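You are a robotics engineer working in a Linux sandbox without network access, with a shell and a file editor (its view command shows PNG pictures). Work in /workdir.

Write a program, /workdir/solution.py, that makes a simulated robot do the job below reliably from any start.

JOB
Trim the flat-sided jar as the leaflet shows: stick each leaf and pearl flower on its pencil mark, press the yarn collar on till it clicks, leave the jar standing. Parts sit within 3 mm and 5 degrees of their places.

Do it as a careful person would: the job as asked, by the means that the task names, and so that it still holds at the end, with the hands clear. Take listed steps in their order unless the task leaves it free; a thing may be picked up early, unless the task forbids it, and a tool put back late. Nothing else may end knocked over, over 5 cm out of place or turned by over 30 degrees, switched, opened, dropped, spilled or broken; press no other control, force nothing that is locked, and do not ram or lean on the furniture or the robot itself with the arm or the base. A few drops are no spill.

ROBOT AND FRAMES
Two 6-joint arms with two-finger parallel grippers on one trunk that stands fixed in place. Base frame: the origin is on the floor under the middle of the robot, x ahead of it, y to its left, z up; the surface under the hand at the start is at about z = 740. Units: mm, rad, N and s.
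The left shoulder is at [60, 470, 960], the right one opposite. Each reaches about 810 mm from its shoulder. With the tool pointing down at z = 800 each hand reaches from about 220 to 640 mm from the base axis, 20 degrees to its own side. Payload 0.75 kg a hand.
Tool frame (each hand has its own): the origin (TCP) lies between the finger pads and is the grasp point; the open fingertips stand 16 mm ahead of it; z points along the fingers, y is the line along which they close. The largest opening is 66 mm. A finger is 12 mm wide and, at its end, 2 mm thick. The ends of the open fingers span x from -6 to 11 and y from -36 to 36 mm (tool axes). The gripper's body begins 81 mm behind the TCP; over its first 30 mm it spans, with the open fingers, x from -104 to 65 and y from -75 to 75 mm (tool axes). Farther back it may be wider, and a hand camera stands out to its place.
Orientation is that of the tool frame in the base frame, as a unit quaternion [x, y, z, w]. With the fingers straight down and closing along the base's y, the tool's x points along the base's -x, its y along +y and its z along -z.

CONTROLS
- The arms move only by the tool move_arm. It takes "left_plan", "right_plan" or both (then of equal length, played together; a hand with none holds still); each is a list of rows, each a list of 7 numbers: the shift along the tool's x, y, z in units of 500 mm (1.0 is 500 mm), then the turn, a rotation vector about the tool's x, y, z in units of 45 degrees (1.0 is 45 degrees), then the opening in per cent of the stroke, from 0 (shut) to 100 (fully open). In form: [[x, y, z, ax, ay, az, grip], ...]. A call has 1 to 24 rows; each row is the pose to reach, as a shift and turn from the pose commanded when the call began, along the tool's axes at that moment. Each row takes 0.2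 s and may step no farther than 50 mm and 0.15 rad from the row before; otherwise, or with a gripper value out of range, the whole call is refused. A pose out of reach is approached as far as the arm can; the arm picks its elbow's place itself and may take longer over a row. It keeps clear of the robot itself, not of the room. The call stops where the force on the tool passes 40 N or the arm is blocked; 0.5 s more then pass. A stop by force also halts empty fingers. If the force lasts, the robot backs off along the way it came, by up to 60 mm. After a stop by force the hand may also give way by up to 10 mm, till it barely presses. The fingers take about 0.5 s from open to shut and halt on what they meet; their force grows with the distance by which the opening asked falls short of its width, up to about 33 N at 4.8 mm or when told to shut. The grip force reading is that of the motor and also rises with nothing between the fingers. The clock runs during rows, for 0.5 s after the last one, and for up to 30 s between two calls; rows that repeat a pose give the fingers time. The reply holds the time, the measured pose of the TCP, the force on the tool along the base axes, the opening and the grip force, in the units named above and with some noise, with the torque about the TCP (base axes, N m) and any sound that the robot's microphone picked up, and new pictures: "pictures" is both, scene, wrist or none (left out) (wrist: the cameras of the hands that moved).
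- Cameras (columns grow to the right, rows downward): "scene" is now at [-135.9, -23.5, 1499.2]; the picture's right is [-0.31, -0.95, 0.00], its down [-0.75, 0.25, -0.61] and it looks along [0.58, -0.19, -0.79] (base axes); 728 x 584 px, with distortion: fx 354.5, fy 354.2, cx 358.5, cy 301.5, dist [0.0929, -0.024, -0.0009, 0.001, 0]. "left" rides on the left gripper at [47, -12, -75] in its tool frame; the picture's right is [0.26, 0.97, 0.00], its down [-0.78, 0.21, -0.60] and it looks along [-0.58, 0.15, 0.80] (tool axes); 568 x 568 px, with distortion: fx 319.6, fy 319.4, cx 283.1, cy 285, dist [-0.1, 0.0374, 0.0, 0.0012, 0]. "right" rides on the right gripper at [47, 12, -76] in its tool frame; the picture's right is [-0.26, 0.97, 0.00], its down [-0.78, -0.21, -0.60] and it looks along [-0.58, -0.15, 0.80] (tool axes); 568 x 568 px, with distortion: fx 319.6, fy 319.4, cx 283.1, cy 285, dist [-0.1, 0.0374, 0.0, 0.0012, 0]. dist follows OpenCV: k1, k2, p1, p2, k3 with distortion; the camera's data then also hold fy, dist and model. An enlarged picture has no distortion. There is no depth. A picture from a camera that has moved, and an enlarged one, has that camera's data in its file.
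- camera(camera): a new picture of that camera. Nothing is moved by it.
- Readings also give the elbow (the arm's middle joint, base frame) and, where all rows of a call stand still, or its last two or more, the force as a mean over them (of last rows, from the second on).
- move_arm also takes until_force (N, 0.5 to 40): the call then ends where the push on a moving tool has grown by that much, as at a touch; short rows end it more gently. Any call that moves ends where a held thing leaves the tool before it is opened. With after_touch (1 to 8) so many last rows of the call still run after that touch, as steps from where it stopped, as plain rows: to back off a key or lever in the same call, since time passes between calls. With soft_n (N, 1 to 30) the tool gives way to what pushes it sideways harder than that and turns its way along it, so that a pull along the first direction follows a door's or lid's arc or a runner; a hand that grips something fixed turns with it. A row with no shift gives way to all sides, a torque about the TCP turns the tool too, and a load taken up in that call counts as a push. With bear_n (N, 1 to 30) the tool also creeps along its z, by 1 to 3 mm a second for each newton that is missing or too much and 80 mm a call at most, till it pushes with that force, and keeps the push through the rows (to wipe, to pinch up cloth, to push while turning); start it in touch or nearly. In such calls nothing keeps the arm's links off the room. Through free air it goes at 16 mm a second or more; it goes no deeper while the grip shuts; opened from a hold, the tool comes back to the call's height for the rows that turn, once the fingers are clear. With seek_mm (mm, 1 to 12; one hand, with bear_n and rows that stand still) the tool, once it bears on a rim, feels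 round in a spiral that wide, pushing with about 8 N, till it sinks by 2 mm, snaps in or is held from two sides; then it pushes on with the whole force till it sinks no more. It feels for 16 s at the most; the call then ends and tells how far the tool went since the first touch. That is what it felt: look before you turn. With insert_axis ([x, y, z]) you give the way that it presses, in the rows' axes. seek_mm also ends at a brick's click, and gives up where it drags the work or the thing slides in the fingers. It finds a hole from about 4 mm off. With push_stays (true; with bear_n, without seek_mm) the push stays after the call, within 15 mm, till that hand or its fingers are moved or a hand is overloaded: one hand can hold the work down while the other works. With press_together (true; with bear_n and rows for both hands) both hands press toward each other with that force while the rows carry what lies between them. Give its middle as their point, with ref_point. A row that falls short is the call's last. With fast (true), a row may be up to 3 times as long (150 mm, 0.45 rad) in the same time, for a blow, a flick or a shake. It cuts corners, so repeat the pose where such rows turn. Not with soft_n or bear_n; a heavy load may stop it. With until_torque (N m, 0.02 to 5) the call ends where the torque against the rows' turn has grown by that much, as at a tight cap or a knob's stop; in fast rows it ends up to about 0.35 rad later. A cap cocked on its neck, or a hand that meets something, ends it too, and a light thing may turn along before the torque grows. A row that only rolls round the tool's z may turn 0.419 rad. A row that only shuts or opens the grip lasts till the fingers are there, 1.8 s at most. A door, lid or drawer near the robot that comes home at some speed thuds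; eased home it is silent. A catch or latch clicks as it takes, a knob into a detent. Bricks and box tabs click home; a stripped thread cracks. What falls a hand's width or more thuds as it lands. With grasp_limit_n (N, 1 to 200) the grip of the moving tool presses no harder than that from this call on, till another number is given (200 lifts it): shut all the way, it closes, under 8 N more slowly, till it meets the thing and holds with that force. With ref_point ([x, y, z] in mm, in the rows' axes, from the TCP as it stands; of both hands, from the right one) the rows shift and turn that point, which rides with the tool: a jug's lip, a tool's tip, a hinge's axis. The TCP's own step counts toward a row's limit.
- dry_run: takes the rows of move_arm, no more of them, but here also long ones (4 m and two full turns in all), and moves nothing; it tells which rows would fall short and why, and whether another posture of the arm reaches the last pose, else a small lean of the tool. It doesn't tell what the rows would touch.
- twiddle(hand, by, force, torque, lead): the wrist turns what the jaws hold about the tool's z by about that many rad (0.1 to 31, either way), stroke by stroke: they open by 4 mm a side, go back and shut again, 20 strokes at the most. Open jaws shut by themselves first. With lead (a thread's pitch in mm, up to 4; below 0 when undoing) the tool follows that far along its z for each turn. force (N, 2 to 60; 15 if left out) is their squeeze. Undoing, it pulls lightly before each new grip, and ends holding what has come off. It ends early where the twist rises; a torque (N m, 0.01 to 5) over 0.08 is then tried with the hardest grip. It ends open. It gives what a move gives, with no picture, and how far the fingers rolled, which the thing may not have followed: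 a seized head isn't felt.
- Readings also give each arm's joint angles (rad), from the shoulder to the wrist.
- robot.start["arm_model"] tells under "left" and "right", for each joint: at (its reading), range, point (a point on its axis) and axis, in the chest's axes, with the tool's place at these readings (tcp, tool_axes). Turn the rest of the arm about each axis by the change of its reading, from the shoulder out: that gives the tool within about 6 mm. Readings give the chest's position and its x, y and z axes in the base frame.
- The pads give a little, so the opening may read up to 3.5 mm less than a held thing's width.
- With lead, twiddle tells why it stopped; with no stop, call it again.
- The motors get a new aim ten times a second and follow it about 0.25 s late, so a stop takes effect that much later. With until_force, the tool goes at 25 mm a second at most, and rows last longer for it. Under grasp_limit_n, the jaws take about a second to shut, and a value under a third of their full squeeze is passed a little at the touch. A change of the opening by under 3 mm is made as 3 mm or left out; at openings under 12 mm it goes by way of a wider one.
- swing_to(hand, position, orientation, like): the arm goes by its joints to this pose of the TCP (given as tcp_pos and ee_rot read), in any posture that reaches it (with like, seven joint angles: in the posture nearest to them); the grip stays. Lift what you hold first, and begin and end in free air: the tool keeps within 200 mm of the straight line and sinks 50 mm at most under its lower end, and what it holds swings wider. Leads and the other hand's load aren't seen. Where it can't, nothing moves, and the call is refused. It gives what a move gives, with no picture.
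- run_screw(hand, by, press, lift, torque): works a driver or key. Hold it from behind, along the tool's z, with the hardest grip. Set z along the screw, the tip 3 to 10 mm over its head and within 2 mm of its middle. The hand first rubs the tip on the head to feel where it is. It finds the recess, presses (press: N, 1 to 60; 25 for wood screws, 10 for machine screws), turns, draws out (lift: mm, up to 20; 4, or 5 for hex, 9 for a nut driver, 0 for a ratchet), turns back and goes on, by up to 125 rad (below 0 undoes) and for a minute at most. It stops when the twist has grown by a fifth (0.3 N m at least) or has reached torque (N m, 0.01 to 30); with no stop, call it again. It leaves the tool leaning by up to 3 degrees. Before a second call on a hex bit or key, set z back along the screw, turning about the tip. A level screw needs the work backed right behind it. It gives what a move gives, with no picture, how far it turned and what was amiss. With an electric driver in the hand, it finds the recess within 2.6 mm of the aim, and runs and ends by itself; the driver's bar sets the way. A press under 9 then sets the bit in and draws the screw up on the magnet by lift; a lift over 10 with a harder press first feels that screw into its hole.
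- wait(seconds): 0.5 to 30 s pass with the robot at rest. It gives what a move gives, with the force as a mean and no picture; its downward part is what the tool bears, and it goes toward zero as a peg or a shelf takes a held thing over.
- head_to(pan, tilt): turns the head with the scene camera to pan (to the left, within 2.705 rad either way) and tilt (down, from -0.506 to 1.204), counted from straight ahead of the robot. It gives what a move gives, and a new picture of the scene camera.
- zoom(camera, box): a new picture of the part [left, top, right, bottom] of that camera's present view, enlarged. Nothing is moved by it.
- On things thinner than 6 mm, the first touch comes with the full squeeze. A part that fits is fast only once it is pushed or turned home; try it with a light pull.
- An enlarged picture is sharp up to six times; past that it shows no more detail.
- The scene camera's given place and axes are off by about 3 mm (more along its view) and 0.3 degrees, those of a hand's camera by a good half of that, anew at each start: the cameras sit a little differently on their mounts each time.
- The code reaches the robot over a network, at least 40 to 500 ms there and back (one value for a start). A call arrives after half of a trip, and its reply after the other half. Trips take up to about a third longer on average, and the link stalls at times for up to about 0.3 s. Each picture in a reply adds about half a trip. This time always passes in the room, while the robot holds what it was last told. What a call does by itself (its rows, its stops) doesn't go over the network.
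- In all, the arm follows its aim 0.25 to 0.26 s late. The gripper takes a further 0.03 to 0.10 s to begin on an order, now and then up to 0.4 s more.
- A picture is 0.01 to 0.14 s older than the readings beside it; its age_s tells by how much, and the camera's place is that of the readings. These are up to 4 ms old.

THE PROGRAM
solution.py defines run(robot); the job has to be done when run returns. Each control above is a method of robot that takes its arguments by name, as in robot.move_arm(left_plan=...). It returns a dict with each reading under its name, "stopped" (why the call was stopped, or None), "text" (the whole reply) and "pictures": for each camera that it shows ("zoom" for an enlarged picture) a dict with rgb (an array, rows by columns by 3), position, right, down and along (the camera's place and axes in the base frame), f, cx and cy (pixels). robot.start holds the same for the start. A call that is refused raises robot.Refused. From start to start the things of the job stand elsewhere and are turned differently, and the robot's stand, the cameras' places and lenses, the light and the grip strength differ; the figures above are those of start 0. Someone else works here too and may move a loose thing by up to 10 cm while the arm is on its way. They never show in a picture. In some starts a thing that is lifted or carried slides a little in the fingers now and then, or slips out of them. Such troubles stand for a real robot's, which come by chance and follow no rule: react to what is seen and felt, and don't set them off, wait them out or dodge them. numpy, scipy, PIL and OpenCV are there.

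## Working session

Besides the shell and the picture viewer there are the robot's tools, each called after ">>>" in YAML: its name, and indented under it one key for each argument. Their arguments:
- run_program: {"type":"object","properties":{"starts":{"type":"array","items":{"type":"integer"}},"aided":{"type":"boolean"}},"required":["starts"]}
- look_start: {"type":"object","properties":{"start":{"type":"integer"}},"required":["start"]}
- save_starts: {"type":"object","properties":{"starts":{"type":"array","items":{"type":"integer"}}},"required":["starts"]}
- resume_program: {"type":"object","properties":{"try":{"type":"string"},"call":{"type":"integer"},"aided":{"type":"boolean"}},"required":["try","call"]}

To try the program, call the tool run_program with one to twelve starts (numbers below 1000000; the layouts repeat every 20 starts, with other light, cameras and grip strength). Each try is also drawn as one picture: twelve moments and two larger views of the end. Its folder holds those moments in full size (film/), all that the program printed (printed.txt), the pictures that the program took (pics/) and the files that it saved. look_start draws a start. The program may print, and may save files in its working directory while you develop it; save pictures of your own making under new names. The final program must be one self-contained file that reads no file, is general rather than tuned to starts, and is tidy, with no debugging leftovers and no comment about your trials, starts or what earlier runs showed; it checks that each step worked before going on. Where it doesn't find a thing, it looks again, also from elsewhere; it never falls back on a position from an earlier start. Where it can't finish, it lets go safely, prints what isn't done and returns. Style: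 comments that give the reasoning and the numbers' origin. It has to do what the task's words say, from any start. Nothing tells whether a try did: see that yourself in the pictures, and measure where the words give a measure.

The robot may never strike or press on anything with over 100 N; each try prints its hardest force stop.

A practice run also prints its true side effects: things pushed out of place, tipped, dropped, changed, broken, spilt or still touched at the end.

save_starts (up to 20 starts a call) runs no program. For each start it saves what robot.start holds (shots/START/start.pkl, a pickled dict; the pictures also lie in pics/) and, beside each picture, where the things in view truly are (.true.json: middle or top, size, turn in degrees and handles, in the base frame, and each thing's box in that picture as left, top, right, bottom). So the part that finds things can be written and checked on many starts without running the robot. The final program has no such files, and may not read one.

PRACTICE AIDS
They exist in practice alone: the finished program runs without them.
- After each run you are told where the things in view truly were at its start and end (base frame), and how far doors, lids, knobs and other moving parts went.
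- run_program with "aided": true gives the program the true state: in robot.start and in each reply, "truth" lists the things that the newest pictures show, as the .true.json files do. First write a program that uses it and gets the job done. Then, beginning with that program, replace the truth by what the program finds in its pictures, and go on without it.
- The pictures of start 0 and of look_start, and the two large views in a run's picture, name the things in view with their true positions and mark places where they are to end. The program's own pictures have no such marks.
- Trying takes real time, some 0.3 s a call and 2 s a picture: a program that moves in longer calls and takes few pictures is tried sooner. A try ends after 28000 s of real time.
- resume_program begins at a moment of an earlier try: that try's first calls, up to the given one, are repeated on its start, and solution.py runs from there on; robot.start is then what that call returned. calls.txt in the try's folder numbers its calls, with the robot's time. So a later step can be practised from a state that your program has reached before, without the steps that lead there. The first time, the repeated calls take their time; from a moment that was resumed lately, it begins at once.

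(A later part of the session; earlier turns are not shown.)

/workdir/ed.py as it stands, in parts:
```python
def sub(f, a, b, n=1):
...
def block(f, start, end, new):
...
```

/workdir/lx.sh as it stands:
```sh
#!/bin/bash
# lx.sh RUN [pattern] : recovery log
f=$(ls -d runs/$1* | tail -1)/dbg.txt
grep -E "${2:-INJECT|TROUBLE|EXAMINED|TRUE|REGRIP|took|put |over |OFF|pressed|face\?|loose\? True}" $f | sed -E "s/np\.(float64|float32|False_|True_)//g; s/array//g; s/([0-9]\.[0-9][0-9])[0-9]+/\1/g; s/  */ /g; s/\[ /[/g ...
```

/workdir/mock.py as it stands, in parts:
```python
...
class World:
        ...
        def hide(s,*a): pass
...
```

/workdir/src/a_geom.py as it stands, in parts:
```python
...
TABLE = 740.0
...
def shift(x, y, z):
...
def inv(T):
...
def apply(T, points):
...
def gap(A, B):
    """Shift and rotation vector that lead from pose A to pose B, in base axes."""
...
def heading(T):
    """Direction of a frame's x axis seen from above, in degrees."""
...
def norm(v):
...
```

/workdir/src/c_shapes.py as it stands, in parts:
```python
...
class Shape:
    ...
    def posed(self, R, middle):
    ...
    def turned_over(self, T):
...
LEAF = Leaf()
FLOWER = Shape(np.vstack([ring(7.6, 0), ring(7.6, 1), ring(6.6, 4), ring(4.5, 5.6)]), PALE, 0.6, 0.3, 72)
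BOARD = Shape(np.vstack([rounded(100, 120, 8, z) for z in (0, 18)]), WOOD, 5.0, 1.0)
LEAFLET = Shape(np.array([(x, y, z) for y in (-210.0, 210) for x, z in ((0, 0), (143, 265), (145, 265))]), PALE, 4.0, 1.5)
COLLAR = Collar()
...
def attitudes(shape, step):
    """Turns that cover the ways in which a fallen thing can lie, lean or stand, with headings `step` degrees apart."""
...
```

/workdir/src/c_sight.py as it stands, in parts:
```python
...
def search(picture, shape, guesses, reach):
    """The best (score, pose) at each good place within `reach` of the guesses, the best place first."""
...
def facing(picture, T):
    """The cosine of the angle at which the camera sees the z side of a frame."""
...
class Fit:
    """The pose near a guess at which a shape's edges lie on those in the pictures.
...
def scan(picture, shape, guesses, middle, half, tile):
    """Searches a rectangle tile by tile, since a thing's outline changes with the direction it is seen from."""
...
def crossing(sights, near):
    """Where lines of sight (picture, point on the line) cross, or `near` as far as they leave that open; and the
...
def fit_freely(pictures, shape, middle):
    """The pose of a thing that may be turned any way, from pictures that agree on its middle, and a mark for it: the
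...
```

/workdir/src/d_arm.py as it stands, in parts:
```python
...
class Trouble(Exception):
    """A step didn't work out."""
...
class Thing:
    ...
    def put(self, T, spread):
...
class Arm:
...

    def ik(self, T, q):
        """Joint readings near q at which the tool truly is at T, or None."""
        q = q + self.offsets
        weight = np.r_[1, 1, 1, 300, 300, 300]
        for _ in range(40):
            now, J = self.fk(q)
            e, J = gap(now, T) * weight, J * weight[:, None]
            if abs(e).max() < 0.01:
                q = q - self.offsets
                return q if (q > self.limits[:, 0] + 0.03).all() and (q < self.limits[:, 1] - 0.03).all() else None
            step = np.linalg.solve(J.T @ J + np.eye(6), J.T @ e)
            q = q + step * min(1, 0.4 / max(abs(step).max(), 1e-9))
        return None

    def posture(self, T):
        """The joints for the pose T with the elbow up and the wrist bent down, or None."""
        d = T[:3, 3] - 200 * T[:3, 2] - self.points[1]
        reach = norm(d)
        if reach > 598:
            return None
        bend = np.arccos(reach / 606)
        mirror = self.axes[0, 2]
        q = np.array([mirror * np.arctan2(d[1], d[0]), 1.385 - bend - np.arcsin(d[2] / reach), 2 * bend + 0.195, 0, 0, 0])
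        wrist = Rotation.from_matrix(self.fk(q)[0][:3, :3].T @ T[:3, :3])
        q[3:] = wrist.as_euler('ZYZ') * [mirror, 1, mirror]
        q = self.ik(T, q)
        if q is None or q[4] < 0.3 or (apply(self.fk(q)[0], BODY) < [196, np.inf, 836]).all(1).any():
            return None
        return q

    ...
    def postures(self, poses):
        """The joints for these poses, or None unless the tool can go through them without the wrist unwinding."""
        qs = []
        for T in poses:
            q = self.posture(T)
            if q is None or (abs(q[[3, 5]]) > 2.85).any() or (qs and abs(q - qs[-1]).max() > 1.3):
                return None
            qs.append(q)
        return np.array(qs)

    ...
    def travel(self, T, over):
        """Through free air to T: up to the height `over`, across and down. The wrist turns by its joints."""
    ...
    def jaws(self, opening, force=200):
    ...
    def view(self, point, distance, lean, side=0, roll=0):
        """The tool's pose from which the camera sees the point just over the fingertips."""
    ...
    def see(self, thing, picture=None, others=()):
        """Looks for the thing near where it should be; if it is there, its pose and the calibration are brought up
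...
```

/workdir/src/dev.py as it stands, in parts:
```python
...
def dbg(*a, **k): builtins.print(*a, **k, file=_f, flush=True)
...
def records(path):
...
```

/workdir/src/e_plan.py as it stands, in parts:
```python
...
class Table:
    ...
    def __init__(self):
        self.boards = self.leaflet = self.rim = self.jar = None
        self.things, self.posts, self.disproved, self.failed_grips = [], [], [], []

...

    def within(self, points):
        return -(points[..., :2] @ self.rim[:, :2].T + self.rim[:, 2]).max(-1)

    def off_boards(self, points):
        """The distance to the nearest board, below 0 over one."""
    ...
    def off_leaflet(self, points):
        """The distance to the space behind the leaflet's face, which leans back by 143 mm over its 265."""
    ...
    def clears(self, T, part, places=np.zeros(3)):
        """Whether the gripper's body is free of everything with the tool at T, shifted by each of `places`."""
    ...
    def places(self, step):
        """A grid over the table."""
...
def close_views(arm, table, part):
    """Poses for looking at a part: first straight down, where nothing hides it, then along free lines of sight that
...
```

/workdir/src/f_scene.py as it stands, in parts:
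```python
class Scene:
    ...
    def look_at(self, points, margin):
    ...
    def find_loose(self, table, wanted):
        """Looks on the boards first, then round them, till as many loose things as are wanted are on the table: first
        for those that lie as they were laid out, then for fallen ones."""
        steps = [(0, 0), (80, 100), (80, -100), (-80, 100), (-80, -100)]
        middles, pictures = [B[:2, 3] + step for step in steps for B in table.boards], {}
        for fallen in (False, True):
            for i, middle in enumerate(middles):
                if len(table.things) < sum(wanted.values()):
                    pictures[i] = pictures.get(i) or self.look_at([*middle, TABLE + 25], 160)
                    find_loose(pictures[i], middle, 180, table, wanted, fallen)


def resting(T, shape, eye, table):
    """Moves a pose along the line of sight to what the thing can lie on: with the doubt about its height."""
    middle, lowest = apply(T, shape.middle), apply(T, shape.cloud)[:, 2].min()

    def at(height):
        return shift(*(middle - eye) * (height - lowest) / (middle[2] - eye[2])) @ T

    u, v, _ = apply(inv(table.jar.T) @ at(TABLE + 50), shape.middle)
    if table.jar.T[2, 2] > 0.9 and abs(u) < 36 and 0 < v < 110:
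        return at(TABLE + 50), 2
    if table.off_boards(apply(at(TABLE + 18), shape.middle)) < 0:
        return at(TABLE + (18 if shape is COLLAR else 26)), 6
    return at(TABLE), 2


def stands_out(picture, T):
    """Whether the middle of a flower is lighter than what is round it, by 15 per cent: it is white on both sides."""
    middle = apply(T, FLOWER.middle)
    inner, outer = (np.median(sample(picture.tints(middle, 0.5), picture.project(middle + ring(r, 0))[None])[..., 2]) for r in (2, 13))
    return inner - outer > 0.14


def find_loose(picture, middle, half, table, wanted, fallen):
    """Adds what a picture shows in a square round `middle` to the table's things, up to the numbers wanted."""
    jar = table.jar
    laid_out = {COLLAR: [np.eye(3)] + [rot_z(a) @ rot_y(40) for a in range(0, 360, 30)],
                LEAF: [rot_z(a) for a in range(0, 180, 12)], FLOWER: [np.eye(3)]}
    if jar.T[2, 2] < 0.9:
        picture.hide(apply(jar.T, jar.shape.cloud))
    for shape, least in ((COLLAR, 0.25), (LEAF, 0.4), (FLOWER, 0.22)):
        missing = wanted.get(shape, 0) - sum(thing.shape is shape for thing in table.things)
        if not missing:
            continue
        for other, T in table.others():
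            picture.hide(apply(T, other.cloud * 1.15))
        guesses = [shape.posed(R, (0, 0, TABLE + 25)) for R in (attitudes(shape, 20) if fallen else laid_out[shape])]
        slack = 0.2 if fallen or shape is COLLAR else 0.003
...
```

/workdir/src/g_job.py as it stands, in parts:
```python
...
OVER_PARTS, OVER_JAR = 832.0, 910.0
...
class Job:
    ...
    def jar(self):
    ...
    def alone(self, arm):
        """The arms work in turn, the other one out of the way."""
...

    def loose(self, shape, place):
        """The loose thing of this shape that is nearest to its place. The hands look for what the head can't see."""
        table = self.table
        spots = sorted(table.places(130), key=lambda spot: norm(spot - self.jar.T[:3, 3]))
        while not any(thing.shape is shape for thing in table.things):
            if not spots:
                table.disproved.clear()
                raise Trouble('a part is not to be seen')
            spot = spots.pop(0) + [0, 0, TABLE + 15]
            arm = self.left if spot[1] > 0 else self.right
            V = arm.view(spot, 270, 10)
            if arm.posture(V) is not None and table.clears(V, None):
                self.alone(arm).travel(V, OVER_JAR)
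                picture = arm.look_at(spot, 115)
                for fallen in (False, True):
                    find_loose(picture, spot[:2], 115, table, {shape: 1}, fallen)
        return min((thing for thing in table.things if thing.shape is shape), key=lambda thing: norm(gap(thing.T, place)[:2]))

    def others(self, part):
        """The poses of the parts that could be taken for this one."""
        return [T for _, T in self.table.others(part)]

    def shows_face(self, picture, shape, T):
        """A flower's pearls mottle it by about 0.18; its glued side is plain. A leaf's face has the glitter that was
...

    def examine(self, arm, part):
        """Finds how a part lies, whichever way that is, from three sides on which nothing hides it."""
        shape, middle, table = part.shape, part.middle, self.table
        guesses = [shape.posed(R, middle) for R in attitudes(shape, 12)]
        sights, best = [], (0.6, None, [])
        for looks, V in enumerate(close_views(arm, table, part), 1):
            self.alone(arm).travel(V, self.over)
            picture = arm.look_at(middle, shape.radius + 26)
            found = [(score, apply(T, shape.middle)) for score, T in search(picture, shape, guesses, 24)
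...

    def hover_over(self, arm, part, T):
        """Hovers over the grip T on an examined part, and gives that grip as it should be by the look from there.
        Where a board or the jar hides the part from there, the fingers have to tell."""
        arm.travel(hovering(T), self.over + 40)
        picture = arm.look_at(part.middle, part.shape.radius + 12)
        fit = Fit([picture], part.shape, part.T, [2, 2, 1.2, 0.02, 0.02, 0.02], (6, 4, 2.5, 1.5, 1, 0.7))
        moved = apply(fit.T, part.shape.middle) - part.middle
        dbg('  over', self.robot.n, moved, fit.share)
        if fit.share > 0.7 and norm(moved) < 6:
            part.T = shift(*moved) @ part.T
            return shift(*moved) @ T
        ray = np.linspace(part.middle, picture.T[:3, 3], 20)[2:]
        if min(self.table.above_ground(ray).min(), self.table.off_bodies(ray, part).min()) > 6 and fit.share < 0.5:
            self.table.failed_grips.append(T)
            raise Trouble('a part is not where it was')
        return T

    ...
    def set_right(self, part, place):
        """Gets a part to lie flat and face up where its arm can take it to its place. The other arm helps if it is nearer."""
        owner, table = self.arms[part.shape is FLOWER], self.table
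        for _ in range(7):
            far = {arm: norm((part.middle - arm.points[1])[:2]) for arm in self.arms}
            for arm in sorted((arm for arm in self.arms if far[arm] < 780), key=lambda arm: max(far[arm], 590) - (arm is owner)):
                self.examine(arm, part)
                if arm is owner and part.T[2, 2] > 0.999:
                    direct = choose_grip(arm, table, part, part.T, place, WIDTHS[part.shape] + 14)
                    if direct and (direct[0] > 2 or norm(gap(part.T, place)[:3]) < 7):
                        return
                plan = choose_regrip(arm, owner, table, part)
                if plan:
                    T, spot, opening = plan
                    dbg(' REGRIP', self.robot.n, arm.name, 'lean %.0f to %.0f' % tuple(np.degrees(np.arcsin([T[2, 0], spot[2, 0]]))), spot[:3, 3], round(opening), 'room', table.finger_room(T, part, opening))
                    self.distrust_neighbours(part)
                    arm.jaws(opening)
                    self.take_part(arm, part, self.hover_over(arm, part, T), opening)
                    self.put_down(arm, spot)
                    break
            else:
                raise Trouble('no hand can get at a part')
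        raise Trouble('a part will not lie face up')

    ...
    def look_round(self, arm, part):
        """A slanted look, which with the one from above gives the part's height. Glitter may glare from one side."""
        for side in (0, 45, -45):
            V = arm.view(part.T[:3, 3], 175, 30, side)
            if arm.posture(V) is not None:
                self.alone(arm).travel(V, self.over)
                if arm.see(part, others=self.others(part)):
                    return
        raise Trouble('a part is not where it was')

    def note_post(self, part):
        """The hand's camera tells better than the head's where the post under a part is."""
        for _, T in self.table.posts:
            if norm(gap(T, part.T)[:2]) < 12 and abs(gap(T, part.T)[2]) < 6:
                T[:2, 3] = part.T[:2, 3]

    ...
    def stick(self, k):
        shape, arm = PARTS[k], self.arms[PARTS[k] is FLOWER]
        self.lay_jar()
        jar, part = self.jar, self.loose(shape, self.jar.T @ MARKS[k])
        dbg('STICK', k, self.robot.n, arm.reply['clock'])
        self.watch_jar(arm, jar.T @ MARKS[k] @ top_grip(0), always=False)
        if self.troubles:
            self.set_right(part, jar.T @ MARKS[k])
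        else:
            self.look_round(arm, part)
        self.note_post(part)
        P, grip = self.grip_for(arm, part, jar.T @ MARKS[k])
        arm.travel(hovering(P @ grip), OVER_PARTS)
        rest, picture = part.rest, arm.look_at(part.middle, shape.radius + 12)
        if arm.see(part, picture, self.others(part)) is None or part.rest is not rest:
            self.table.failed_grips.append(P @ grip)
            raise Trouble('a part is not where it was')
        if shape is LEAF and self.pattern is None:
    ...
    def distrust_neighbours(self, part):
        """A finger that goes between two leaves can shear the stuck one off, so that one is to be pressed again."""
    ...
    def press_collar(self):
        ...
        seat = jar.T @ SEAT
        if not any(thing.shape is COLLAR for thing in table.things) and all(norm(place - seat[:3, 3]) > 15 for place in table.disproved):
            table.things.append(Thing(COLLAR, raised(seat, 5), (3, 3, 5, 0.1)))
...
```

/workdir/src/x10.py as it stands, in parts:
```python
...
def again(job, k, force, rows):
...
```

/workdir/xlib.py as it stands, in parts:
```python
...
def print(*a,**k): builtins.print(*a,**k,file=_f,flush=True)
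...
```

```bash
cd /workdir && ls runs/038_start105; tail -5 runs/038_start105/printed.txt; ./lx.sh 038_start102 | grep -n "" | sed -n '/INJECT.* 3 /,$p' | head -40 | cut -c1-140;  ./lx.sh 038_start102 | grep -B8 TROUBLE | grep -v face | head -60 | cut -c1-140
```

```text
calls.txt
dbg.txt
film
film.png
pics
printed.txt
rec.pkl
solution.py
Looking again: a part is not where it was
Looking again: a part is not where it was
Looking again: a part is not where it was
Looking again: a part is not where it was
Not done: flower 5, flower 6, flower 7, the collar
86:INJECT 351 3 [432.56 -200.15 867.64]
87:TROUBLE 351 injected
88: loose? True 2 [461.14 -184.27 773.64] 0.61 1.00 1.00
89: face? 0.59 0.16
90: EXAMINED 378 right 2 [475.26 -181.43 765.6] [-0.54 -0.84 0.] -102 1.10 [0.79 4.25]
91: TRUE {name: large pearl flower, centre: [471.0, -184.0, 765.0], yaw: -31.0, tilt: 90, foot_top_z: [756.0, 775.0]}
92: REGRIP 379 right lean 30 to -60 [425.97 -230.47 773.53] 23 room 4
93: over 383 [2.42 -1.17 -0.04] 0.91
94: took 387 14.6 15.20 [2.89 -0.02 14.92] [-0.6 -0.5 1.9]
95: put 389 14.6 [-2.1 -3.3 5.1]
96: face? 0.99 0.00
97: face? 0.78 0.17
98: EXAMINED 398 right 2 [427.71 -241.18 760.8] [0. -0. 1.] 54 1.28 [0. 0.]
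99: TRUE {name: large pearl flower, centre: [424.0, -244.0, 761.0], yaw: 82.0, tilt: 180, foot_top_z: [758.0, 764.0]}
100:TROUBLE 402 a part is not where it was
101: loose? True 2 [411.86 -241.35 773.82] 0.64 1.00 0.01
102: face? 0.99 0.00
103: face? 0.76 0.15
104: EXAMINED 424 right 2 [428.1 -240.94 760.8] [-0. -0. 1.] -2 1.15 [0. 0.]
105: TRUE {name: large pearl flower, centre: [424.0, -244.0, 761.0], yaw: 82.0, tilt: 180, foot_top_z: [758.0, 764.0]}
106:TROUBLE 427 a part is not where it was
107: loose? True 2 [412.08 -241.05 773.81] 0.65 1.00 0.01
108: face? 0.99 0.00
109: face? 0.76 0.12
110: EXAMINED 449 right 2 [428.01 -240.97 760.8] [-0. -0. 1.] 69 1.21 [0. 0.]
111: TRUE {name: large pearl flower, centre: [424.0, -244.0, 761.0], yaw: 82.0, tilt: 180, foot_top_z: [758.0, 764.0]}
112:TROUBLE 452 a part is not where it was
113: loose? True 2 [411.94 -241.13 773.81] 0.64 1.00 0.01
114: face? 0.99 0.00
115: face? 0.76 0.10
116: EXAMINED 474 right 2 [428. -241.39 760.8] [0. 0. 1.] -8 1.28 [0. 0.]
117: TRUE {name: large pearl flower, centre: [424.0, -244.0, 761.0], yaw: 82.0, tilt: 180, foot_top_z: [758.0, 764.0]}
118:TROUBLE 477 a part is not where it was
119: loose? True 2 [417.31 -243.75 770.47] 0.64 1.00 0.00
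120: face? 0.99 0.00
121: face? 0.76 0.13
122: EXAMINED 499 right 2 [427.92 -240.93 760.8] [-0. -0. 1.] 13 1.16 [0. 0.]
123: TRUE {name: large pearl flower, centre: [424.0, -244.0, 761.0], yaw: 82.0, tilt: 180, foot_top_z: [758.0, 764.0]}
124:TROUBLE 503 a part is not where it was
125: loose? True 2 [417.51 -243.33 770.13] 0.64 1.00 0.00
 took 64 8.9 10.80 [3.94 -0. 17.12] [1. 0.1 1.3]
INJECT 67 0 [351.84 -3.17 865.23]
TROUBLE 67 injected
--
 OFF 0 [-0.58 0.89 0.17] -0.91
 EXAMINED 115 left 1 [466.65 207.38 771.85] [0. -0. 1.] 102 1.39 [-0.16 0.86]
 TRUE {name: glitter leaf, centre: [464.0, 208.0, 772.0], yaw: -79.0, tilt: 0, foot_top_z: [770.0, 774.0]}
 took 121 8.9 10.80 [3.49 -0. 17.68] [0.9 -0.2 2.2]
INJECT 124 1 [383.75 45.48 866.72]
TROUBLE 124 injected
 loose? True 1 [698.32 -23.52 745.69] 0.55 0.98 1.00
 loose? True 1 [687.74 -58.96 746.78] 0.54 0.96 1.00
 loose? True 1 [680.89 -94.08 745.79] 0.53 0.98 1.00
 loose? True 1 [365.35 33.51 802.36] 0.61 1.00 1.00
 EXAMINED 153 left 1 [402.17 39.1 751.72] [0.54 0.84 0.02] 149 0.80 [0. 0.]
 REGRIP 154 left lean 30 to -60 [406.03 226.47 773.53] 24 room 4
 over 157 [-0.1 1.48 -0.15] 0.41
TROUBLE 157 a part is not where it was
 loose? True 1 [695.73 -24.73 747.78] 0.56 1.00 1.00
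 loose? True 1 [687.93 -59.23 746.71] 0.55 0.96 1.00
 loose? True 1 [680.92 -94.38 745.75] 0.53 0.98 1.00
 loose? True 1 [367.71 35.57 797.37] 0.62 1.00 1.00
 EXAMINED 186 left 1 [403.89 39.01 751.58] [-0.22 0.9 -0.39] 162 0.88 [0. 0.]
 REGRIP 187 left lean -51 to 52 [406.61 223.19 769.19] 23 room 2.89
 over 192 [-1.75 1.75 -1.33] 0.37
TROUBLE 192 a part is not where it was
--
 pressed 256 [((10.9), ([0.64, 0.33, -0.98])), ((10.4), ([1.19, 0.13, -1.07]))]
 OFF 1 [-0.99 -0.23 0.12] -0.23
 EXAMINED 266 left 1 [528.9 219.3 771.85] [-0. -0. 1.] 102 1.38 [2.95 1.33]
 TRUE {name: glitter leaf, centre: [527.0, 220.0, 772.0], yaw: -79.0, tilt: 0, foot_top_z: [770.0, 774.0]}
 took 273 8.9 10.80 [3.29 -0. 16.62] [1.3 0.4 2.8]
INJECT 275 2 [491.5 163.97 856.53]
TROUBLE 275 injected
--
 OFF 2 [-0.51 -0.19 -0.07] 0.25
 EXAMINED 341 right 2 [431.37 -205.84 772.8] [-0. 0. 1.] -10 1.17 [0.72 3.77]
 TRUE {name: large pearl flower, centre: [426.0, -208.0, 773.0], yaw: -101.0, tilt: 0, foot_top_z: [770.0, 776.0]}
 took 348 14.3 15.20 [4.35 0. 16.57] [1. 0.6 4.5]
INJECT 351 3 [432.56 -200.15 867.64]
TROUBLE 351 injected
--
 REGRIP 379 right lean 30 to -60 [425.97 -230.47 773.53] 23 room 4
 over 383 [2.42 -1.17 -0.04] 0.91
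 took 387 14.6 15.20 [2.89 -0.02 14.92] [-0.6 -0.5 1.9]
 put 389 14.6 [-2.1 -3.3 5.1]
 EXAMINED 398 right 2 [427.71 -241.18 760.8] [0. -0. 1.] 54 1.28 [0. 0.]
 TRUE {name: large pearl flower, centre: [424.0, -244.0, 761.0], yaw: 82.0, tilt: 180, foot_top_z: [758.0, 764.0]}
TROUBLE 402 a part is not where it was
 loose? True 2 [411.86 -241.35 773.82] 0.64 1.00 0.01
 EXAMINED 424 right 2 [428.1 -240.94 760.8] [-0. -0. 1.] -2 1.15 [0. 0.]
 TRUE {name: large pearl flower, centre: [424.0, -244.0, 761.0], yaw: 82.0, tilt: 180, foot_top_z: [758.0, 764.0]}
TROUBLE 427 a part is not where it was
 loose? True 2 [412.08 -241.05 773.81] 0.65 1.00 0.01
 EXAMINED 449 right 2 [428.01 -240.97 760.8] [-0. -0. 1.] 69 1.21 [0. 0.]
 TRUE {name: large pearl flower, centre: [424.0, -244.0, 761.0], yaw: 82.0, tilt: 180, foot_top_z: [758.0, 764.0]}
TROUBLE 452 a part is not where it was
 loose? True 2 [411.94 -241.13 773.81] 0.64 1.00 0.01
 EXAMINED 474 right 2 [428. -241.39 760.8] [0. 0. 1.] -8 1.28 [0. 0.]
 TRUE {name: large pearl flower, centre: [424.0, -244.0, 761.0], yaw: 82.0, tilt: 180, foot_top_z: [758.0, 764.0]}
```

```bash
cd /workdir && (nohup python3 rx.py 038_start102 038_start103 > /tmp/rx1.log 2>&1 &) ; (nohup python3 rx.py 038_start100 038_start105 > /tmp/rx2.log 2>&1 &) ; ./lx.sh 038_start102 | sed -n '/TROUBLE 192/,/pressed 256/p' | cut -c1-140; echo; ./lx.sh 038_start103 | grep -v "face?" | grep -v -E "OFF|pressed" | head -70 | cut -c1-130
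```

```text
TROUBLE 192 a part is not where it was
 loose? True 1 [687.99 -59.81 746.76] 0.56 0.96 1.00
 loose? True 1 [697.58 -26.14 746.17] 0.55 1.00 1.00
 loose? True 1 [680.96 -95.1 745.87] 0.53 0.98 1.00
 loose? True 1 [405.74 36.53 752.09] 0.61 1.00 1.00
 face? 0.99 0.99
 face? 0.79 0.96
 EXAMINED 215 left 1 [409.68 37.97 741.85] [0. -0. 1.] 166 1.50 [0. 0.]
 TRUE {name: glitter leaf, centre: [407.0, 39.0, 742.0], yaw: -15.0, tilt: 0, foot_top_z: [740.0, 744.0]}
 REGRIP 216 left lean 15 to 15 [410.03 232.94 774.39] 36 room 4
 over 220 [-0.28 0.8 -0.24] 0.97
 took 223 24.3 27.80 [3.62 -0. 18.35] [-0.3 1.6 3.8]
 put 226 24.3 [1. -0.7 3.8]
 face? 0.99 0.98
 face? 0.75 0.99
 EXAMINED 234 left 1 [405.79 236.84 759.85] [0. 0. 1.] 50 1.42 [0.02 -0.11]
 TRUE {name: glitter leaf, centre: [404.0, 238.0, 760.0], yaw: -131.0, tilt: 0, foot_top_z: [758.0, 762.0]}
 took 241 8.9 10.81 [3.79 0.01 17.45] [0. -0.6 7.9]
 OFF 1 [-0.99 -0.21 0.12] -0.26
 pressed 256 [((10.9), ([0.64, 0.33, -0.98])), ((10.4), ([1.19, 0.13, -1.07]))]

 took 66 9.0 10.80 [2.81 0. 17.01] [0.3 -0.1 2.1]
INJECT 68 0 [372.39 113.94 860.73]
TROUBLE 68 injected
 EXAMINED 84 left 1 [344.78 88.43 741.85] [0. 0. 1.] 45 1.34 [0.25 3.35]
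 TRUE {name: glitter leaf, centre: [341.0, 87.0, 742.0], yaw: -134.0, tilt: 0, foot_top_z: [740.0, 744.0]}
 took 90 8.5 10.81 [4.34 0.01 15.24] [-0.2 1. 4.3]
 EXAMINED 116 left 1 [454.67 216.06 771.85] [0. 0. 1.] 91 1.45 [-0.02 1.1]
 TRUE {name: glitter leaf, centre: [452.0, 214.0, 772.0], yaw: -89.0, tilt: 0, foot_top_z: [770.0, 774.0]}
 took 123 9.0 10.80 [3.09 -0. 17.1] [-2.3 2. 2.5]
INJECT 125 1 [398.53 90.14 850.95]
TROUBLE 125 injected
 EXAMINED 146 left 1 [357.94 67.86 741.85] [-0. -0. 1.] 31 1.31 [0. 0.]
 TRUE {name: glitter leaf, centre: [355.0, 66.0, 742.0], yaw: -148.0, tilt: 0, foot_top_z: [740.0, 744.0]}
 REGRIP 147 left lean 30 to 30 [422.74 247.55 773.21] 19 room 4
 over 151 [0.6 0.48 -0.48] 0.97
 took 155 9.0 10.80 [-1.18 -0. 17.04] [1.9 -1.6 4.2]
 put 157 9.0 [0.7 -0.6 1.3]
 EXAMINED 165 left 1 [413.63 252.85 759.85] [-0. 0. 1.] 160 1.23 [0. 0.]
 TRUE {name: glitter leaf, centre: [411.0, 250.0, 760.0], yaw: 161.0, tilt: 0, foot_top_z: [758.0, 762.0]}
 took 174 8.8 10.80 [4.64 -0. 17.01] [1.3 -0.7 3.6]
 EXAMINED 201 left 1 [518.19 217.61 771.85] [0. 0. 1.] 91 1.33 [-4.25 -0.05]
 TRUE {name: glitter leaf, centre: [515.0, 215.0, 772.0], yaw: -89.0, tilt: 0, foot_top_z: [770.0, 774.0]}
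 took 208 8.8 10.81 [4.16 0.01 16.94] [1.5 -2.2 1.7]
INJECT 211 2 [426.1 84.23 850.43]
TROUBLE 211 injected
 EXAMINED 225 left 1 [450.26 109.62 741.85] [0. 0. 1.] 43 1.28 [-0.05 3.82]
 TRUE {name: glitter leaf, centre: [448.0, 108.0, 742.0], yaw: 44.0, tilt: 0, foot_top_z: [740.0, 744.0]}
 took 233 9.2 10.82 [3.89 -0.01 15.85] [1.3 -0.8 2.9]
 took 244 8.8 10.80 [3.99 0. 17.18] [-0.1 -2. 4.1]
 EXAMINED 270 left 1 [356.12 0.07 791.85] [-0. 0. 1.] 130 1.43 [0. 0.]
 TRUE {name: glitter leaf, centre: [340.0, -14.0, 792.0], yaw: -29.0, tilt: 0, foot_top_z: [790.0, 794.0]}
 TRUE {name: glitter leaf, centre: [353.0, -1.0, 792.0], yaw: 130.0, tilt: 0, foot_top_z: [790.0, 794.0]}
 TRUE {name: glitter leaf, centre: [370.0, 9.0, 792.0], yaw: -73.0, tilt: 0, foot_top_z: [790.0, 794.0]}
 EXAMINED 296 right 2 [434.21 -301.09 772.8] [-0. 0. 1.] -2 1.44 [-0.72 2.66]
 TRUE {name: large pearl flower, centre: [430.0, -302.0, 773.0], yaw: -74.0, tilt: 0, foot_top_z: [770.0, 776.0]}
 took 304 14.2 15.20 [3.99 -0. 17.15] [-0.4 0.9 4.4]
INJECT 307 3 [389.65 -118.23 858.]
TROUBLE 307 injected
 EXAMINED 327 right 2 [380.21 -91.78 742.8] [-0. -0. 1.] -1 1.41 [0. 0.]
 TRUE {name: large pearl flower, centre: [376.0, -92.0, 743.0], yaw: 1.0, tilt: 0, foot_top_z: [740.0, 746.0]}
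 took 334 14.2 15.19 [-0.38 -0. 18.12] [1. -1. 4.8]
 EXAMINED 359 right 2 [505.85 -281.02 772.8] [-0. -0. 1.] -7 1.43 [-0.65 2.36]
 TRUE {name: large pearl flower, centre: [502.0, -282.0, 773.0], yaw: -40.0, tilt: 0, foot_top_z: [770.0, 776.0]}
 took 369 14.2 15.20 [2.67 0.03 15.61] [-2.9 -1.4 0.3]
INJECT 371 4 [475.48 -203.54 862.63]
TROUBLE 371 injected
 loose? True 2 [453.97 -227.05 745.12] 0.56 1.00 0.00
 EXAMINED 393 right 2 [455.83 -221.74 742.8] [0. -0. -1.] -1 1.47 [-0.87 3.2]
 TRUE {name: large pearl flower, centre: [452.0, -222.0, 743.0], yaw: -72.0, tilt: 180, foot_top_z: [740.0, 746.0]}
 REGRIP 394 right lean 45 to -66 [449.71 -253.04 772.46] 23 room 4
 over 398 [0.33 -0.17 -0.43] 1.0
TROUBLE 402 the fingers came down on something
 loose? True 2 [453.27 -226.43 745.26] 0.57 1.00 0.00
 EXAMINED 424 right 2 [455.73 -221.73 742.8] [-0. -0. -1.] 3 1.48 [-0.74 2.71]
 TRUE {name: large pearl flower, centre: [452.0, -222.0, 743.0], yaw: -72.0, tilt: 180, foot_top_z: [740.0, 746.0]}
 REGRIP 425 right lean 45 to -66 [449.71 -253.04 772.46] 23 room 3.75
 over 429 [-0.14 0.13 -0.49] 1.0
 took 434 14.5 15.19 [0.48 0.01 11.87] [-2.5 -2.3 7.7]
 put 437 14.5 [-0.7 1.7 6.7]
 EXAMINED 446 right 2 [451.78 -264.94 764.77] [-0.11 0.95 -0.28] -155 1.15 [-0.07 0.24]
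 TRUE {name: large pearl flower, centre: [448.0, -267.0, 765.0], yaw: -31.0, tilt: 74, foot_top_z: [755.0, 776.0]}
 REGRIP 447 right lean 38 to -66 [449.85 -253.79 772.46] 23 room 4
 over 451 [0.6 -0.92 0.1] 0.79
 took 455 14.7 15.14 [3.51 0.02 13.64] [-0.9 -1.7 2.3]
 put 458 14.5 [-4.3 -3.9 6.8]
 EXAMINED 467 right 2 [447.62 -260.96 760.8] [-0. 0. -1.] 16 1.44 [-0.01 0.05]
 TRUE {name: large pearl flower, centre: [444.0, -262.0, 761.0], yaw: -98.0, tilt: 180, foot_top_z: [758.0, 764.0]}
 REGRIP 468 right lean 51 to -66 [449.7 -252.94 772.46] 23 room 4
 over 472 [0.04 -0.29 -0.37] 1.0
 took 475 14.5 15.14 [2.17 -0. 13.62] [-2.4 -2.4 3.]
```

```bash
cd /workdir && ./lx.sh 038_start103 | sed -n '/EXAMINED 446/,$p' | grep -v -E "OFF|pressed" | head -52 | cut -c1-130; grep -B3 "EXAMINED 446" runs/038_start103/dbg.txt | cut -c1-150
```

```text
 EXAMINED 446 right 2 [451.78 -264.94 764.77] [-0.11 0.95 -0.28] -155 1.15 [-0.07 0.24]
 TRUE {name: large pearl flower, centre: [448.0, -267.0, 765.0], yaw: -31.0, tilt: 74, foot_top_z: [755.0, 776.0]}
 REGRIP 447 right lean 38 to -66 [449.85 -253.79 772.46] 23 room 4
 over 451 [0.6 -0.92 0.1] 0.79
 took 455 14.7 15.14 [3.51 0.02 13.64] [-0.9 -1.7 2.3]
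 put 458 14.5 [-4.3 -3.9 6.8]
 face? 0.99 0.00
 face? 0.78 0.00
 EXAMINED 467 right 2 [447.62 -260.96 760.8] [-0. 0. -1.] 16 1.44 [-0.01 0.05]
 TRUE {name: large pearl flower, centre: [444.0, -262.0, 761.0], yaw: -98.0, tilt: 180, foot_top_z: [758.0, 764.0]}
 REGRIP 468 right lean 51 to -66 [449.7 -252.94 772.46] 23 room 4
 over 472 [0.04 -0.29 -0.37] 1.0
 took 475 14.5 15.14 [2.17 -0. 13.62] [-2.4 -2.4 3.]
 put 478 14.5 [-3.8 -2.3 4.6]
 face? 0.99 0.19
 face? 0.77 0.15
 EXAMINED 487 right 2 [449.77 -263.12 760.8] [-0. 0. 1.] 11 1.43 [0.03 -0.12]
 TRUE {name: large pearl flower, centre: [446.0, -264.0, 761.0], yaw: 12.0, tilt: 0, foot_top_z: [758.0, 764.0]}
 took 496 14.2 15.20 [4.28 0. 16.18] [0.7 -1. 9.8]
 took 508 14.2 15.20 [4.01 0. 16.31] [2. 2.1 10.4]
 face? 0.99 0.18
 face? 0.75 0.15
 face? 0.74 0.14
 EXAMINED 531 right 2 [453.62 -373.14 772.8] [-0. 0. 1.] 5 1.44 [0. 0.]
 TRUE {name: large pearl flower, centre: [449.0, -374.0, 773.0], yaw: -57.0, tilt: 0, foot_top_z: [770.0, 776.0]}
 took 538 14.2 15.20 [3.32 0.01 17.13] [2.1 -0.9 4.1]
INJECT 541 5 [456.73 -365.54 858.25]
TROUBLE 541 injected
 face? 0.99 0.19
 face? 0.76 0.16
 EXAMINED 555 right 2 [475.17 -373.46 760.8] [-0. -0. 1.] 32 1.43 [0. 0.]
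 TRUE {name: large pearl flower, centre: [471.0, -374.0, 761.0], yaw: -113.0, tilt: 0, foot_top_z: [758.0, 764.0]}
 took 561 14.2 15.20 [4.35 0.01 16.84] [-2.9 0. 4.5]
 face? 0.99 0.19
 face? 0.75 0.18
 EXAMINED 586 right 2 [524.86 -353.01 772.8] [-0. -0. 1.] -3 1.41 [-0.78 2.88]
 TRUE {name: large pearl flower, centre: [521.0, -354.0, 773.0], yaw: -23.0, tilt: 0, foot_top_z: [770.0, 776.0]}
 took 592 14.2 15.19 [4.1 -0. 16.46] [-0.6 -0.3 5.]
INJECT 595 6 [526.93 -348.16 867.15]
TROUBLE 595 injected
 loose? True 2 [690.1 -215.63 746.76] 0.51 0.94 0.04
 loose? True 2 [685.69 -254.21 747.03] 0.51 0.83 1.00
 loose? True 2 [660.45 -255.15 747.19] 0.38 0.79 1.00
 face? 0.38 0.31
 EXAMINED 626 right 2 [672.51 -252.36 759.39] [0.91 -0.18 0.37] -81 0.78 [0. 0.]
TROUBLE 627 no hand can get at a part
 loose? True 2 [689.7 -215.42 746.78] 0.52 0.94 0.06
 loose? True 2 [685.25 -253.86 746.91] 0.51 0.85 1.00
 loose? True 2 [666.68 -190.88 747.16] 0.38 0.79 1.00
 face? 0.80 0.25
 EXAMINED 657 right 2 [674.23 -207.5 764.34] [-0.76 0.44 0.47] 165 0.97 [0. 0.]
TROUBLE 658 no hand can get at a part
     option [-0.11  0.95 -0.28] 0.3 0.89 0.31
   fit 3 [ 451.78 -264.94  764.77] [-0.11  0.95 -0.28] 0.9 0.90
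   face? 0.39270327710010444 0.12777649
 EXAMINED 446 right 2 [ 451.78 -264.94  764.77] [-0.11  0.95 -0.28] -155 1.15 [-0.07  0.24]
```

```bash
cd /workdir && grep -E "^  look" runs/038_start103/dbg.txt | awk '$2>436 && $2<470 {print $2}' | tr '\n' ' '; grep -E "^  look" runs/038_start102/dbg.txt | awk '($2>360 && $2<400)||($2>135&&$2<155) {print $2}' | tr '\n' ' '
```

```text
442 444 446 463 465 467 142 144 147 150 153 369 371 373 376 378 394 396 398 
```

```bash
cd /workdir && python3 mc.py 300 4 038_start103:442,444,446,463:0.5,0.5,0.6 038_start102:369,371,373,376,378,142,144,147:0.5,0.5,0.6; cat /tmp/rx?.log
```

```text
(no output)
```

View /workdir/pics/m.png

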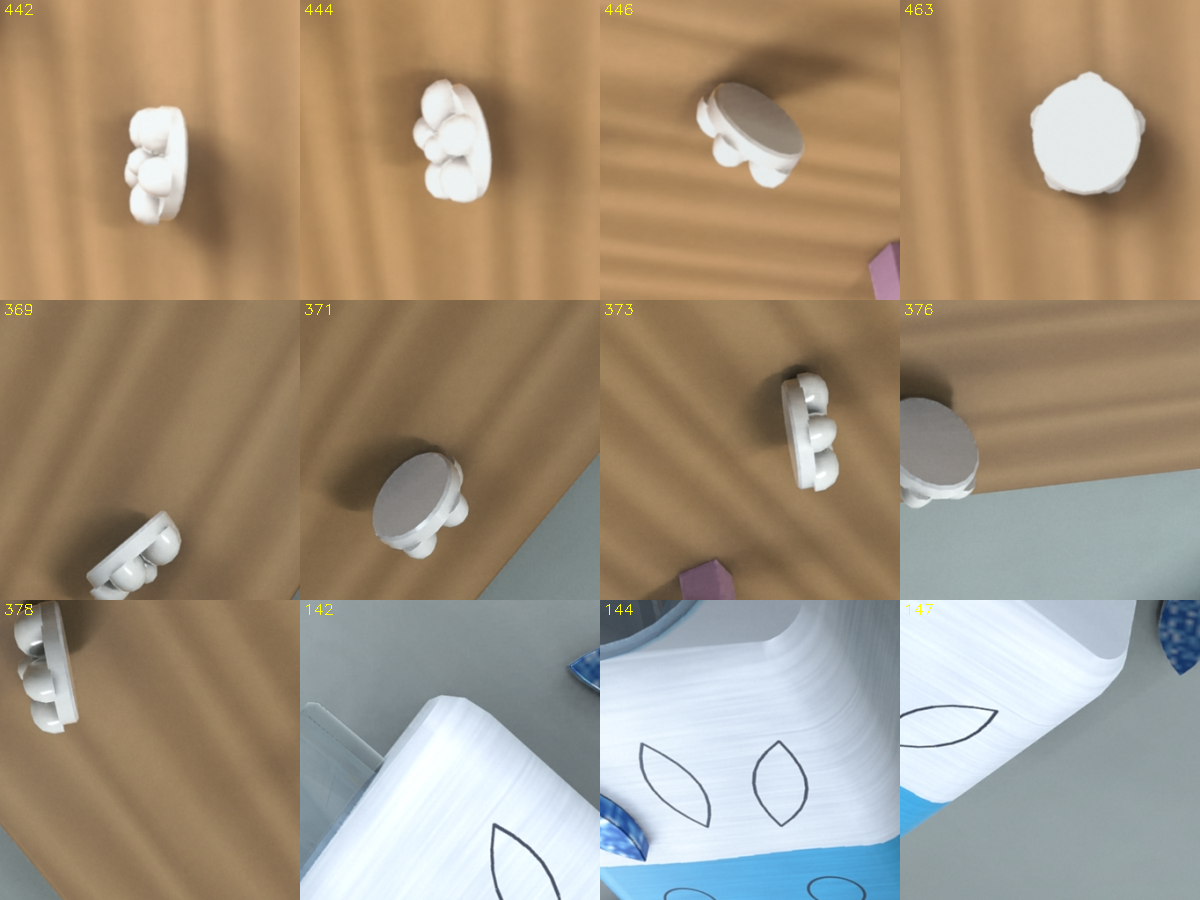

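```bash
cd /workdir && cat > /tmp/q.py <<'E'
from off import *
for d,ns in (('038_start100',(109,110,112)),('038_start105',(383,384,385))):
    for i,(n,k,r) in enumerate(records(glob.glob(f'runs/{d}*')[0])):
        if i==0: print(np.array(r['arm_model']['left']['range']).round(2).tolist())
        if i in ns:
            a='left' if 'left_plan' in k or k.get('camera')=='left' else 'right'
            print(d,i,n,r.get(a+'_joint angles'),r.get(a+'_tcp_pos'),[l for l in r['text'].split('\n') if 'reach' in l])
seen=set()
for i,(n,k,r) in enumerate(records(glob.glob('runs/038_start105*')[0])):
    if i>352 and r:
        for t in r.get('truth',[]):
            if 'flower' in t['name'] and tuple(t['centre']) not in seen: seen.add(tuple(t['centre'])); print(i,n,t['centre'],t['tilt'])
E
PYTHONPATH=. python3 /tmp/q.py
```

```text
Traceback (most recent call last):
  File "/tmp/q.py", line 1, in <module>
    from off import *
  File "/workdir/off.py", line 2, in <module>
    for f in sorted(glob.glob('/workdir/src/[a-w]_*.py')): exec(open(f).read())
                                                           ~~~~^^^^^^^^^^^^^^^^
  File "<string>", line 3, in <module>
ModuleNotFoundError: No module named 'cv2'
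```

```bash
cd /workdir && PYTHONPATH=.:$PYTHONPATH python3 /tmp/q.py; cat /tmp/rx?.log
```

```text
[[-3.05, 3.05], [-1.82, 1.22], [0.0, 0.0], [0.03, 3.11], [-3.05, 3.05], [-1.83, 2.2], [-3.05, 3.05]]
038_start100 109 move_arm [1.19, 0.641, 0.0, 1.297, -0.365, 1.344, -0.298] [304.3, 46.4, 871.5] []
038_start100 110 move_arm [0.852, 1.145, 0.0, 0.62, 0.375, 1.716, -2.297] [353.8, 24.4, 797.5] []
038_start100 112 move_arm [0.852, 1.145, 0.0, 0.62, 0.375, 1.714, -2.297] [353.8, 24.5, 797.0] []
[[-3.05, 3.05], [-1.82, 1.22], [0.0, 0.0], [0.03, 3.11], [-3.05, 3.05], [-1.83, 2.2], [-3.05, 3.05]]
038_start105 383 move_arm [1.061, 0.75, 0.0, 0.995, -0.169, 1.328, 1.215] [360.4, 1.0, 890.1] []
038_start105 384 move_arm [1.29, 0.761, 0.0, 1.264, -0.867, 1.197, -0.922] [344.1, 2.5, 864.8] []
038_start105 385 move_arm [1.311, 0.785, 0.0, 1.347, -0.997, 1.115, -1.162] [341.5, 4.1, 841.1] ["right hand out of reach, approached as far as the arm can: row 8 (row 8: the arm would meet the robot's body; short by 21.0 mm and 0.0 rad)"]
353 move_arm [366.0, -43.0, 793.0] 0
353 move_arm [437.0, -443.0, 773.0] 0
353 move_arm [501.0, -383.0, 761.0] 180
353 move_arm [512.0, -445.0, 773.0] 0
353 move_arm [483.0, -414.0, 755.0] 0
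```

```bash
cd /workdir && cp -r src old/src_038 && cat ed.py && python3 - <<'E'
from ed import *
# joint margins
sub('src/d_arm.py',"return q if (q > self.limits[:, 0] + 0.03).all() and (q < self.limits[:, 1] - 0.03).all() else None","return q if self.spare(q).min() > 0.012 else None")
sub('src/d_arm.py','''    def ik(self, T, q):''','''    def spare(self, q):
        return np.minimum(q - self.limits[:, 0], self.limits[:, 1] - q)

    def ik(self, T, q):''')
sub('src/d_arm.py',"if q is None or (abs(q[[3, 5]]) > 2.85).any() or (qs and abs(q - qs[-1]).max() > 1.3):","if q is None or (self.spare(q) < [0.045, 0.045, 0.045, 0.2, 0.045, 0.2]).any() or (qs and abs(q - qs[-1]).max() > 1.3):")
sub('src/d_arm.py',"< [196, np.inf, 836]","< [205, np.inf, 836]")
E
cat /tmp/rx?.log; pgrep -f rx.py
```

```text
def sub(f, a, b, n=1):
    s = open(f).read()
    assert s.count(a) >= 1, (f, a[:60])
    open(f, 'w').write(s.replace(a, b) if n == 0 else s.replace(a, b, n))
def block(f, start, end, new):
    s = open(f).read()
    i = s.index(start); j = s.index(end, i + 1) if end else len(s)
    open(f, 'w').write(s[:i] + new + s[j:])
9156
9158
```

```bash
cd /workdir && python3 - <<'E'
from ed import *
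block('src/f_scene.py','def resting(','def stands_out','''def resting(T, shape, eye, table):
    """Moves a pose along the line of sight to what the thing can lie on: with the doubt about its height."""
    middle, lowest = apply(T, shape.middle), apply(T, shape.cloud)[:, 2].min()

    def at(height):
        return shift(*(middle - eye) * (height - lowest) / (middle[2] - eye[2])) @ T

    on_jar = apply(at(TABLE + 50), shape.middle)
    u, v, _ = apply(inv(table.jar.T), on_jar)
    if table.jar.T[2, 2] > 0.9 and abs(u) < 32 and 2 < v < 107 and not table.ruled_out(on_jar):
        return at(TABLE + 50), 2
    if table.off_boards(apply(at(TABLE + 18), shape.middle)) < 0:
        return at(TABLE + (18 if shape is COLLAR else 26)), 6
    return at(TABLE), 2


''')
block('src/f_scene.py','    if jar.T[2, 2] < 0.9:\n        picture.hide',None,'''    picture.hide(apply(table.leaflet, LEAFLET.cloud))
    if jar.T[2, 2] < 0.9:
        picture.hide(apply(jar.T, jar.shape.cloud))
    for shape, least in ((COLLAR, 0.25), (LEAF, 0.4), (FLOWER, 0.22)):
        missing = wanted.get(shape, 0) - sum(thing.shape is shape for thing in table.things)
        if not missing:
            continue
        for other, T in table.others():
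            picture.hide(apply(T, other.cloud * 1.15))
        guesses = [shape.posed(R, (0, 0, TABLE + 25)) for R in (attitudes(shape, 20) if fallen else laid_out[shape])]
        slack = 0.2 if fallen or shape is COLLAR else 0.003
        for score, T in scan(picture, shape, guesses, middle, (half, half), 120)[:30]:
            if score < least or not missing:
                break
            fit = Fit([picture], shape, T, [3, 3, 2, slack, slack, 0.2])
            T, height = resting(fit.T, shape, picture.T[:3, 3], table)
            place = apply(T, shape.middle)
            right = (fit.share > 0.65 and (shape is not FLOWER or stands_out(picture, fit.T)) if fallen
                     else fit.good and fit.pearls > 0.035)
            dbg('  loose?', fallen, shape.kind, place, f'{score:.2f} {fit.share:.2f} {fit.pearls:.2f}') if right else 0
            if (not right or table.within(place) < -130 or table.off_leaflet(place) < 5 or table.ruled_out(place)
                    or any(norm((place - apply(U, other.middle))[:2]) < 10 for other, U in table.others())):
                continue
            if fallen and fit.share < sure:
                table.hints.append(place)
            else:
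                table.things.append(Thing(shape, T, (6, 6, height, 1.0 if shape is FLOWER else 0.1)))
                missing -= 1


''')
sub('src/f_scene.py',"def find_loose(picture, middle, half, table, wanted, fallen):","def find_loose(picture, middle, half, table, wanted, fallen, sure):")
sub('src/f_scene.py',"find_loose(pictures[i], middle, 180, table, wanted, fallen)","find_loose(pictures[i], middle, 180, table, wanted, fallen, sure=0.87)")
sub('src/e_plan.py',"self.things, self.posts, self.disproved, self.failed_grips = [], [], [], []","self.things, self.posts, self.hints, self.disproved, self.failed_grips = [], [], [], [], []")
sub('src/e_plan.py','''    def within(self, points):''','''    def ruled_out(self, place):
        return any(norm((place - other)[:2]) < 10 for other in self.disproved)

    def within(self, points):''')
block('src/g_job.py','    def loose(self','    def others(self','''    def loose(self, shape, place):
        """The loose thing of this shape that is nearest to its place. The hands look for what the head can't see."""
        table = self.table
        spots = sorted(table.places(130) + [0, 0, TABLE + 15], key=lambda spot: norm(spot - self.jar.middle))
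        spots, table.hints = table.hints[-4:] + spots, []
        while not any(thing.shape is shape for thing in table.things):
            if not spots:
                table.disproved.clear()
                raise Trouble('a part is not to be seen')
            spot = spots.pop(0)
            arm = self.left if spot[1] > 0 else self.right
            views = [V for V in (arm.view(spot, 270, lean) for lean in (-2, 10, 25))
                     if arm.postures([V]) is not None and table.clears(V, None)]
            if views:
                self.alone(arm).travel(views[0], OVER_JAR)
                picture = arm.look_at(spot, 115)
                for fallen in (False, True):
                    find_loose(picture, spot[:2], 115, table, {shape: 1}, fallen, sure=0.72)
        return min((thing for thing in table.things if thing.shape is shape), key=lambda thing: norm(gap(thing.T, place)[:2]))

''')
sub('src/g_job.py',"""        if not any(thing.shape is COLLAR for thing in table.things) and all(norm(place - seat[:3, 3]) > 15 for place in table.disproved):""","""        if not any(thing.shape is COLLAR for thing in table.things) and not table.ruled_out(seat[:3, 3]):""")
E
sleep 200; cat /tmp/rx?.log
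```

```text
(no output)
```

```bash
cd /workdir && python3 - <<'E'
from ed import *
block('src/g_job.py','    def examine(self','    def hover_over','''    def size_up(self, arm, part):
        """Looks at a part till three lines of sight agree on it: the share of its edges that fit, its pose and the pictures."""
        shape, middle = part.shape, part.middle
        guesses = [shape.posed(R, middle) for R in attitudes(shape, 12)]
        sights, best = [], (0, 0, part.T, [])
        for looks, V in enumerate(close_views(arm, self.table, part), 1):
            self.alone(arm).travel(V, self.over)
            picture = arm.look_at(middle, shape.radius + 26)
            found = [(score, apply(T, shape.middle)) for score, T in search(picture, shape, guesses, 24)
                     if score > 0.3 and all(norm(gap(T, other)[:2]) > 7 for other in self.others(part))]
            dbg('  look', self.robot.n, found[:2])
            for _, point in found[:1]:
                for group in [*combinations(sights, 1), *combinations(sights, 2)]:
                    centre, miss = crossing([*group, (picture, point)], middle)
                    pictures = [other for other, _ in group] + [picture]
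                    if miss < 2.6 + shape.cell:
                        share, T = fit_freely(pictures, shape, centre)
                        dbg('   fit', len(pictures), apply(T, shape.middle), T[:3, 2], f'{miss:.1f} {share:.2f}')
                        best = max(best, (share + 0.25 * len(group), share, T, pictures), key=lambda option: option[0])
                sights.append((picture, point))
            if (len(best[3]) == 3 and best[1] > 0.85) or looks - len(sights) == 3:
                break
        return best[1:]

    def examine(self, arm, part):
        """Finds how a part lies, whichever way that is. If it is well off the place that the looks were aimed at, they are
        taken again."""
        shape, middle, table = part.shape, part.middle, self.table
        share, part.T, pictures = self.size_up(arm, part)
        if norm(part.middle - middle) > (12 if share < 0.85 else 25):
            share, part.T, pictures = self.size_up(arm, part)
        if share < 0.65:
            table.disproved.append(middle)
            raise Trouble('a part is not where it was')
        T = part.T
        front = max(pictures, key=lambda picture: abs(facing(picture, T)))
        if (T[2, 2] if shape is COLLAR else facing(front, T)) < 0:
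            T = shape.turned_over(T)
        if shape is not COLLAR and not self.shows_face(shape, T, [p for p in pictures if p is front or facing(p, T) > 0.6], front):
            T = shape.turned_over(T)
        part.put(T, (3, 3, 2, 1.0 if shape is FLOWER else 0.1))
        self.note_post(part)
        before = table.boards
        table.boards = [Fit(pictures, BOARD, B, [5, 5, 0.1, 1e-3, 1e-3, 0.005], (2, 1, 0.5, 0.3)).T for B in table.boards]
        dbg(' EXAMINED', self.robot.n, arm.name, shape.kind, part.middle, T[:3, 2], f'{heading(T):.0f} {share:.2f} {len(pictures)}', sum(gap(a, b)[:2] for a, b in zip(before, table.boards)))

''')
sub('src/g_job.py',"if norm(gap(T, part.T)[:2]) < 12 and abs(gap(T, part.T)[2]) < 6:","if norm(gap(T, part.T)[:2]) < 14 and abs(gap(T, part.T)[2]) < 6 and abs(part.T[2, 2]) > 0.999:")
sub('src/g_job.py',"""                if arm.see(part, others=self.others(part)):
                    return
""","""                if arm.see(part, others=self.others(part)):
                    return self.note_post(part)
""")
sub('src/g_job.py',"""            self.look_round(arm, part)
        self.note_post(part)
""","""            self.look_round(arm, part)
""")
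sub('src/g_job.py',"""                    self.distrust_neighbours(part)
                    arm.jaws(opening)
""","""                    self.distrust_neighbours(part)
                    table.failed_grips.append(T)
                    arm.jaws(opening)
""")
E
sleep 420; cat /tmp/rx?.log
```

```text
038_start102 19 581
038_start103 26 840
038_start100 8 247
038_start105 18 628
```

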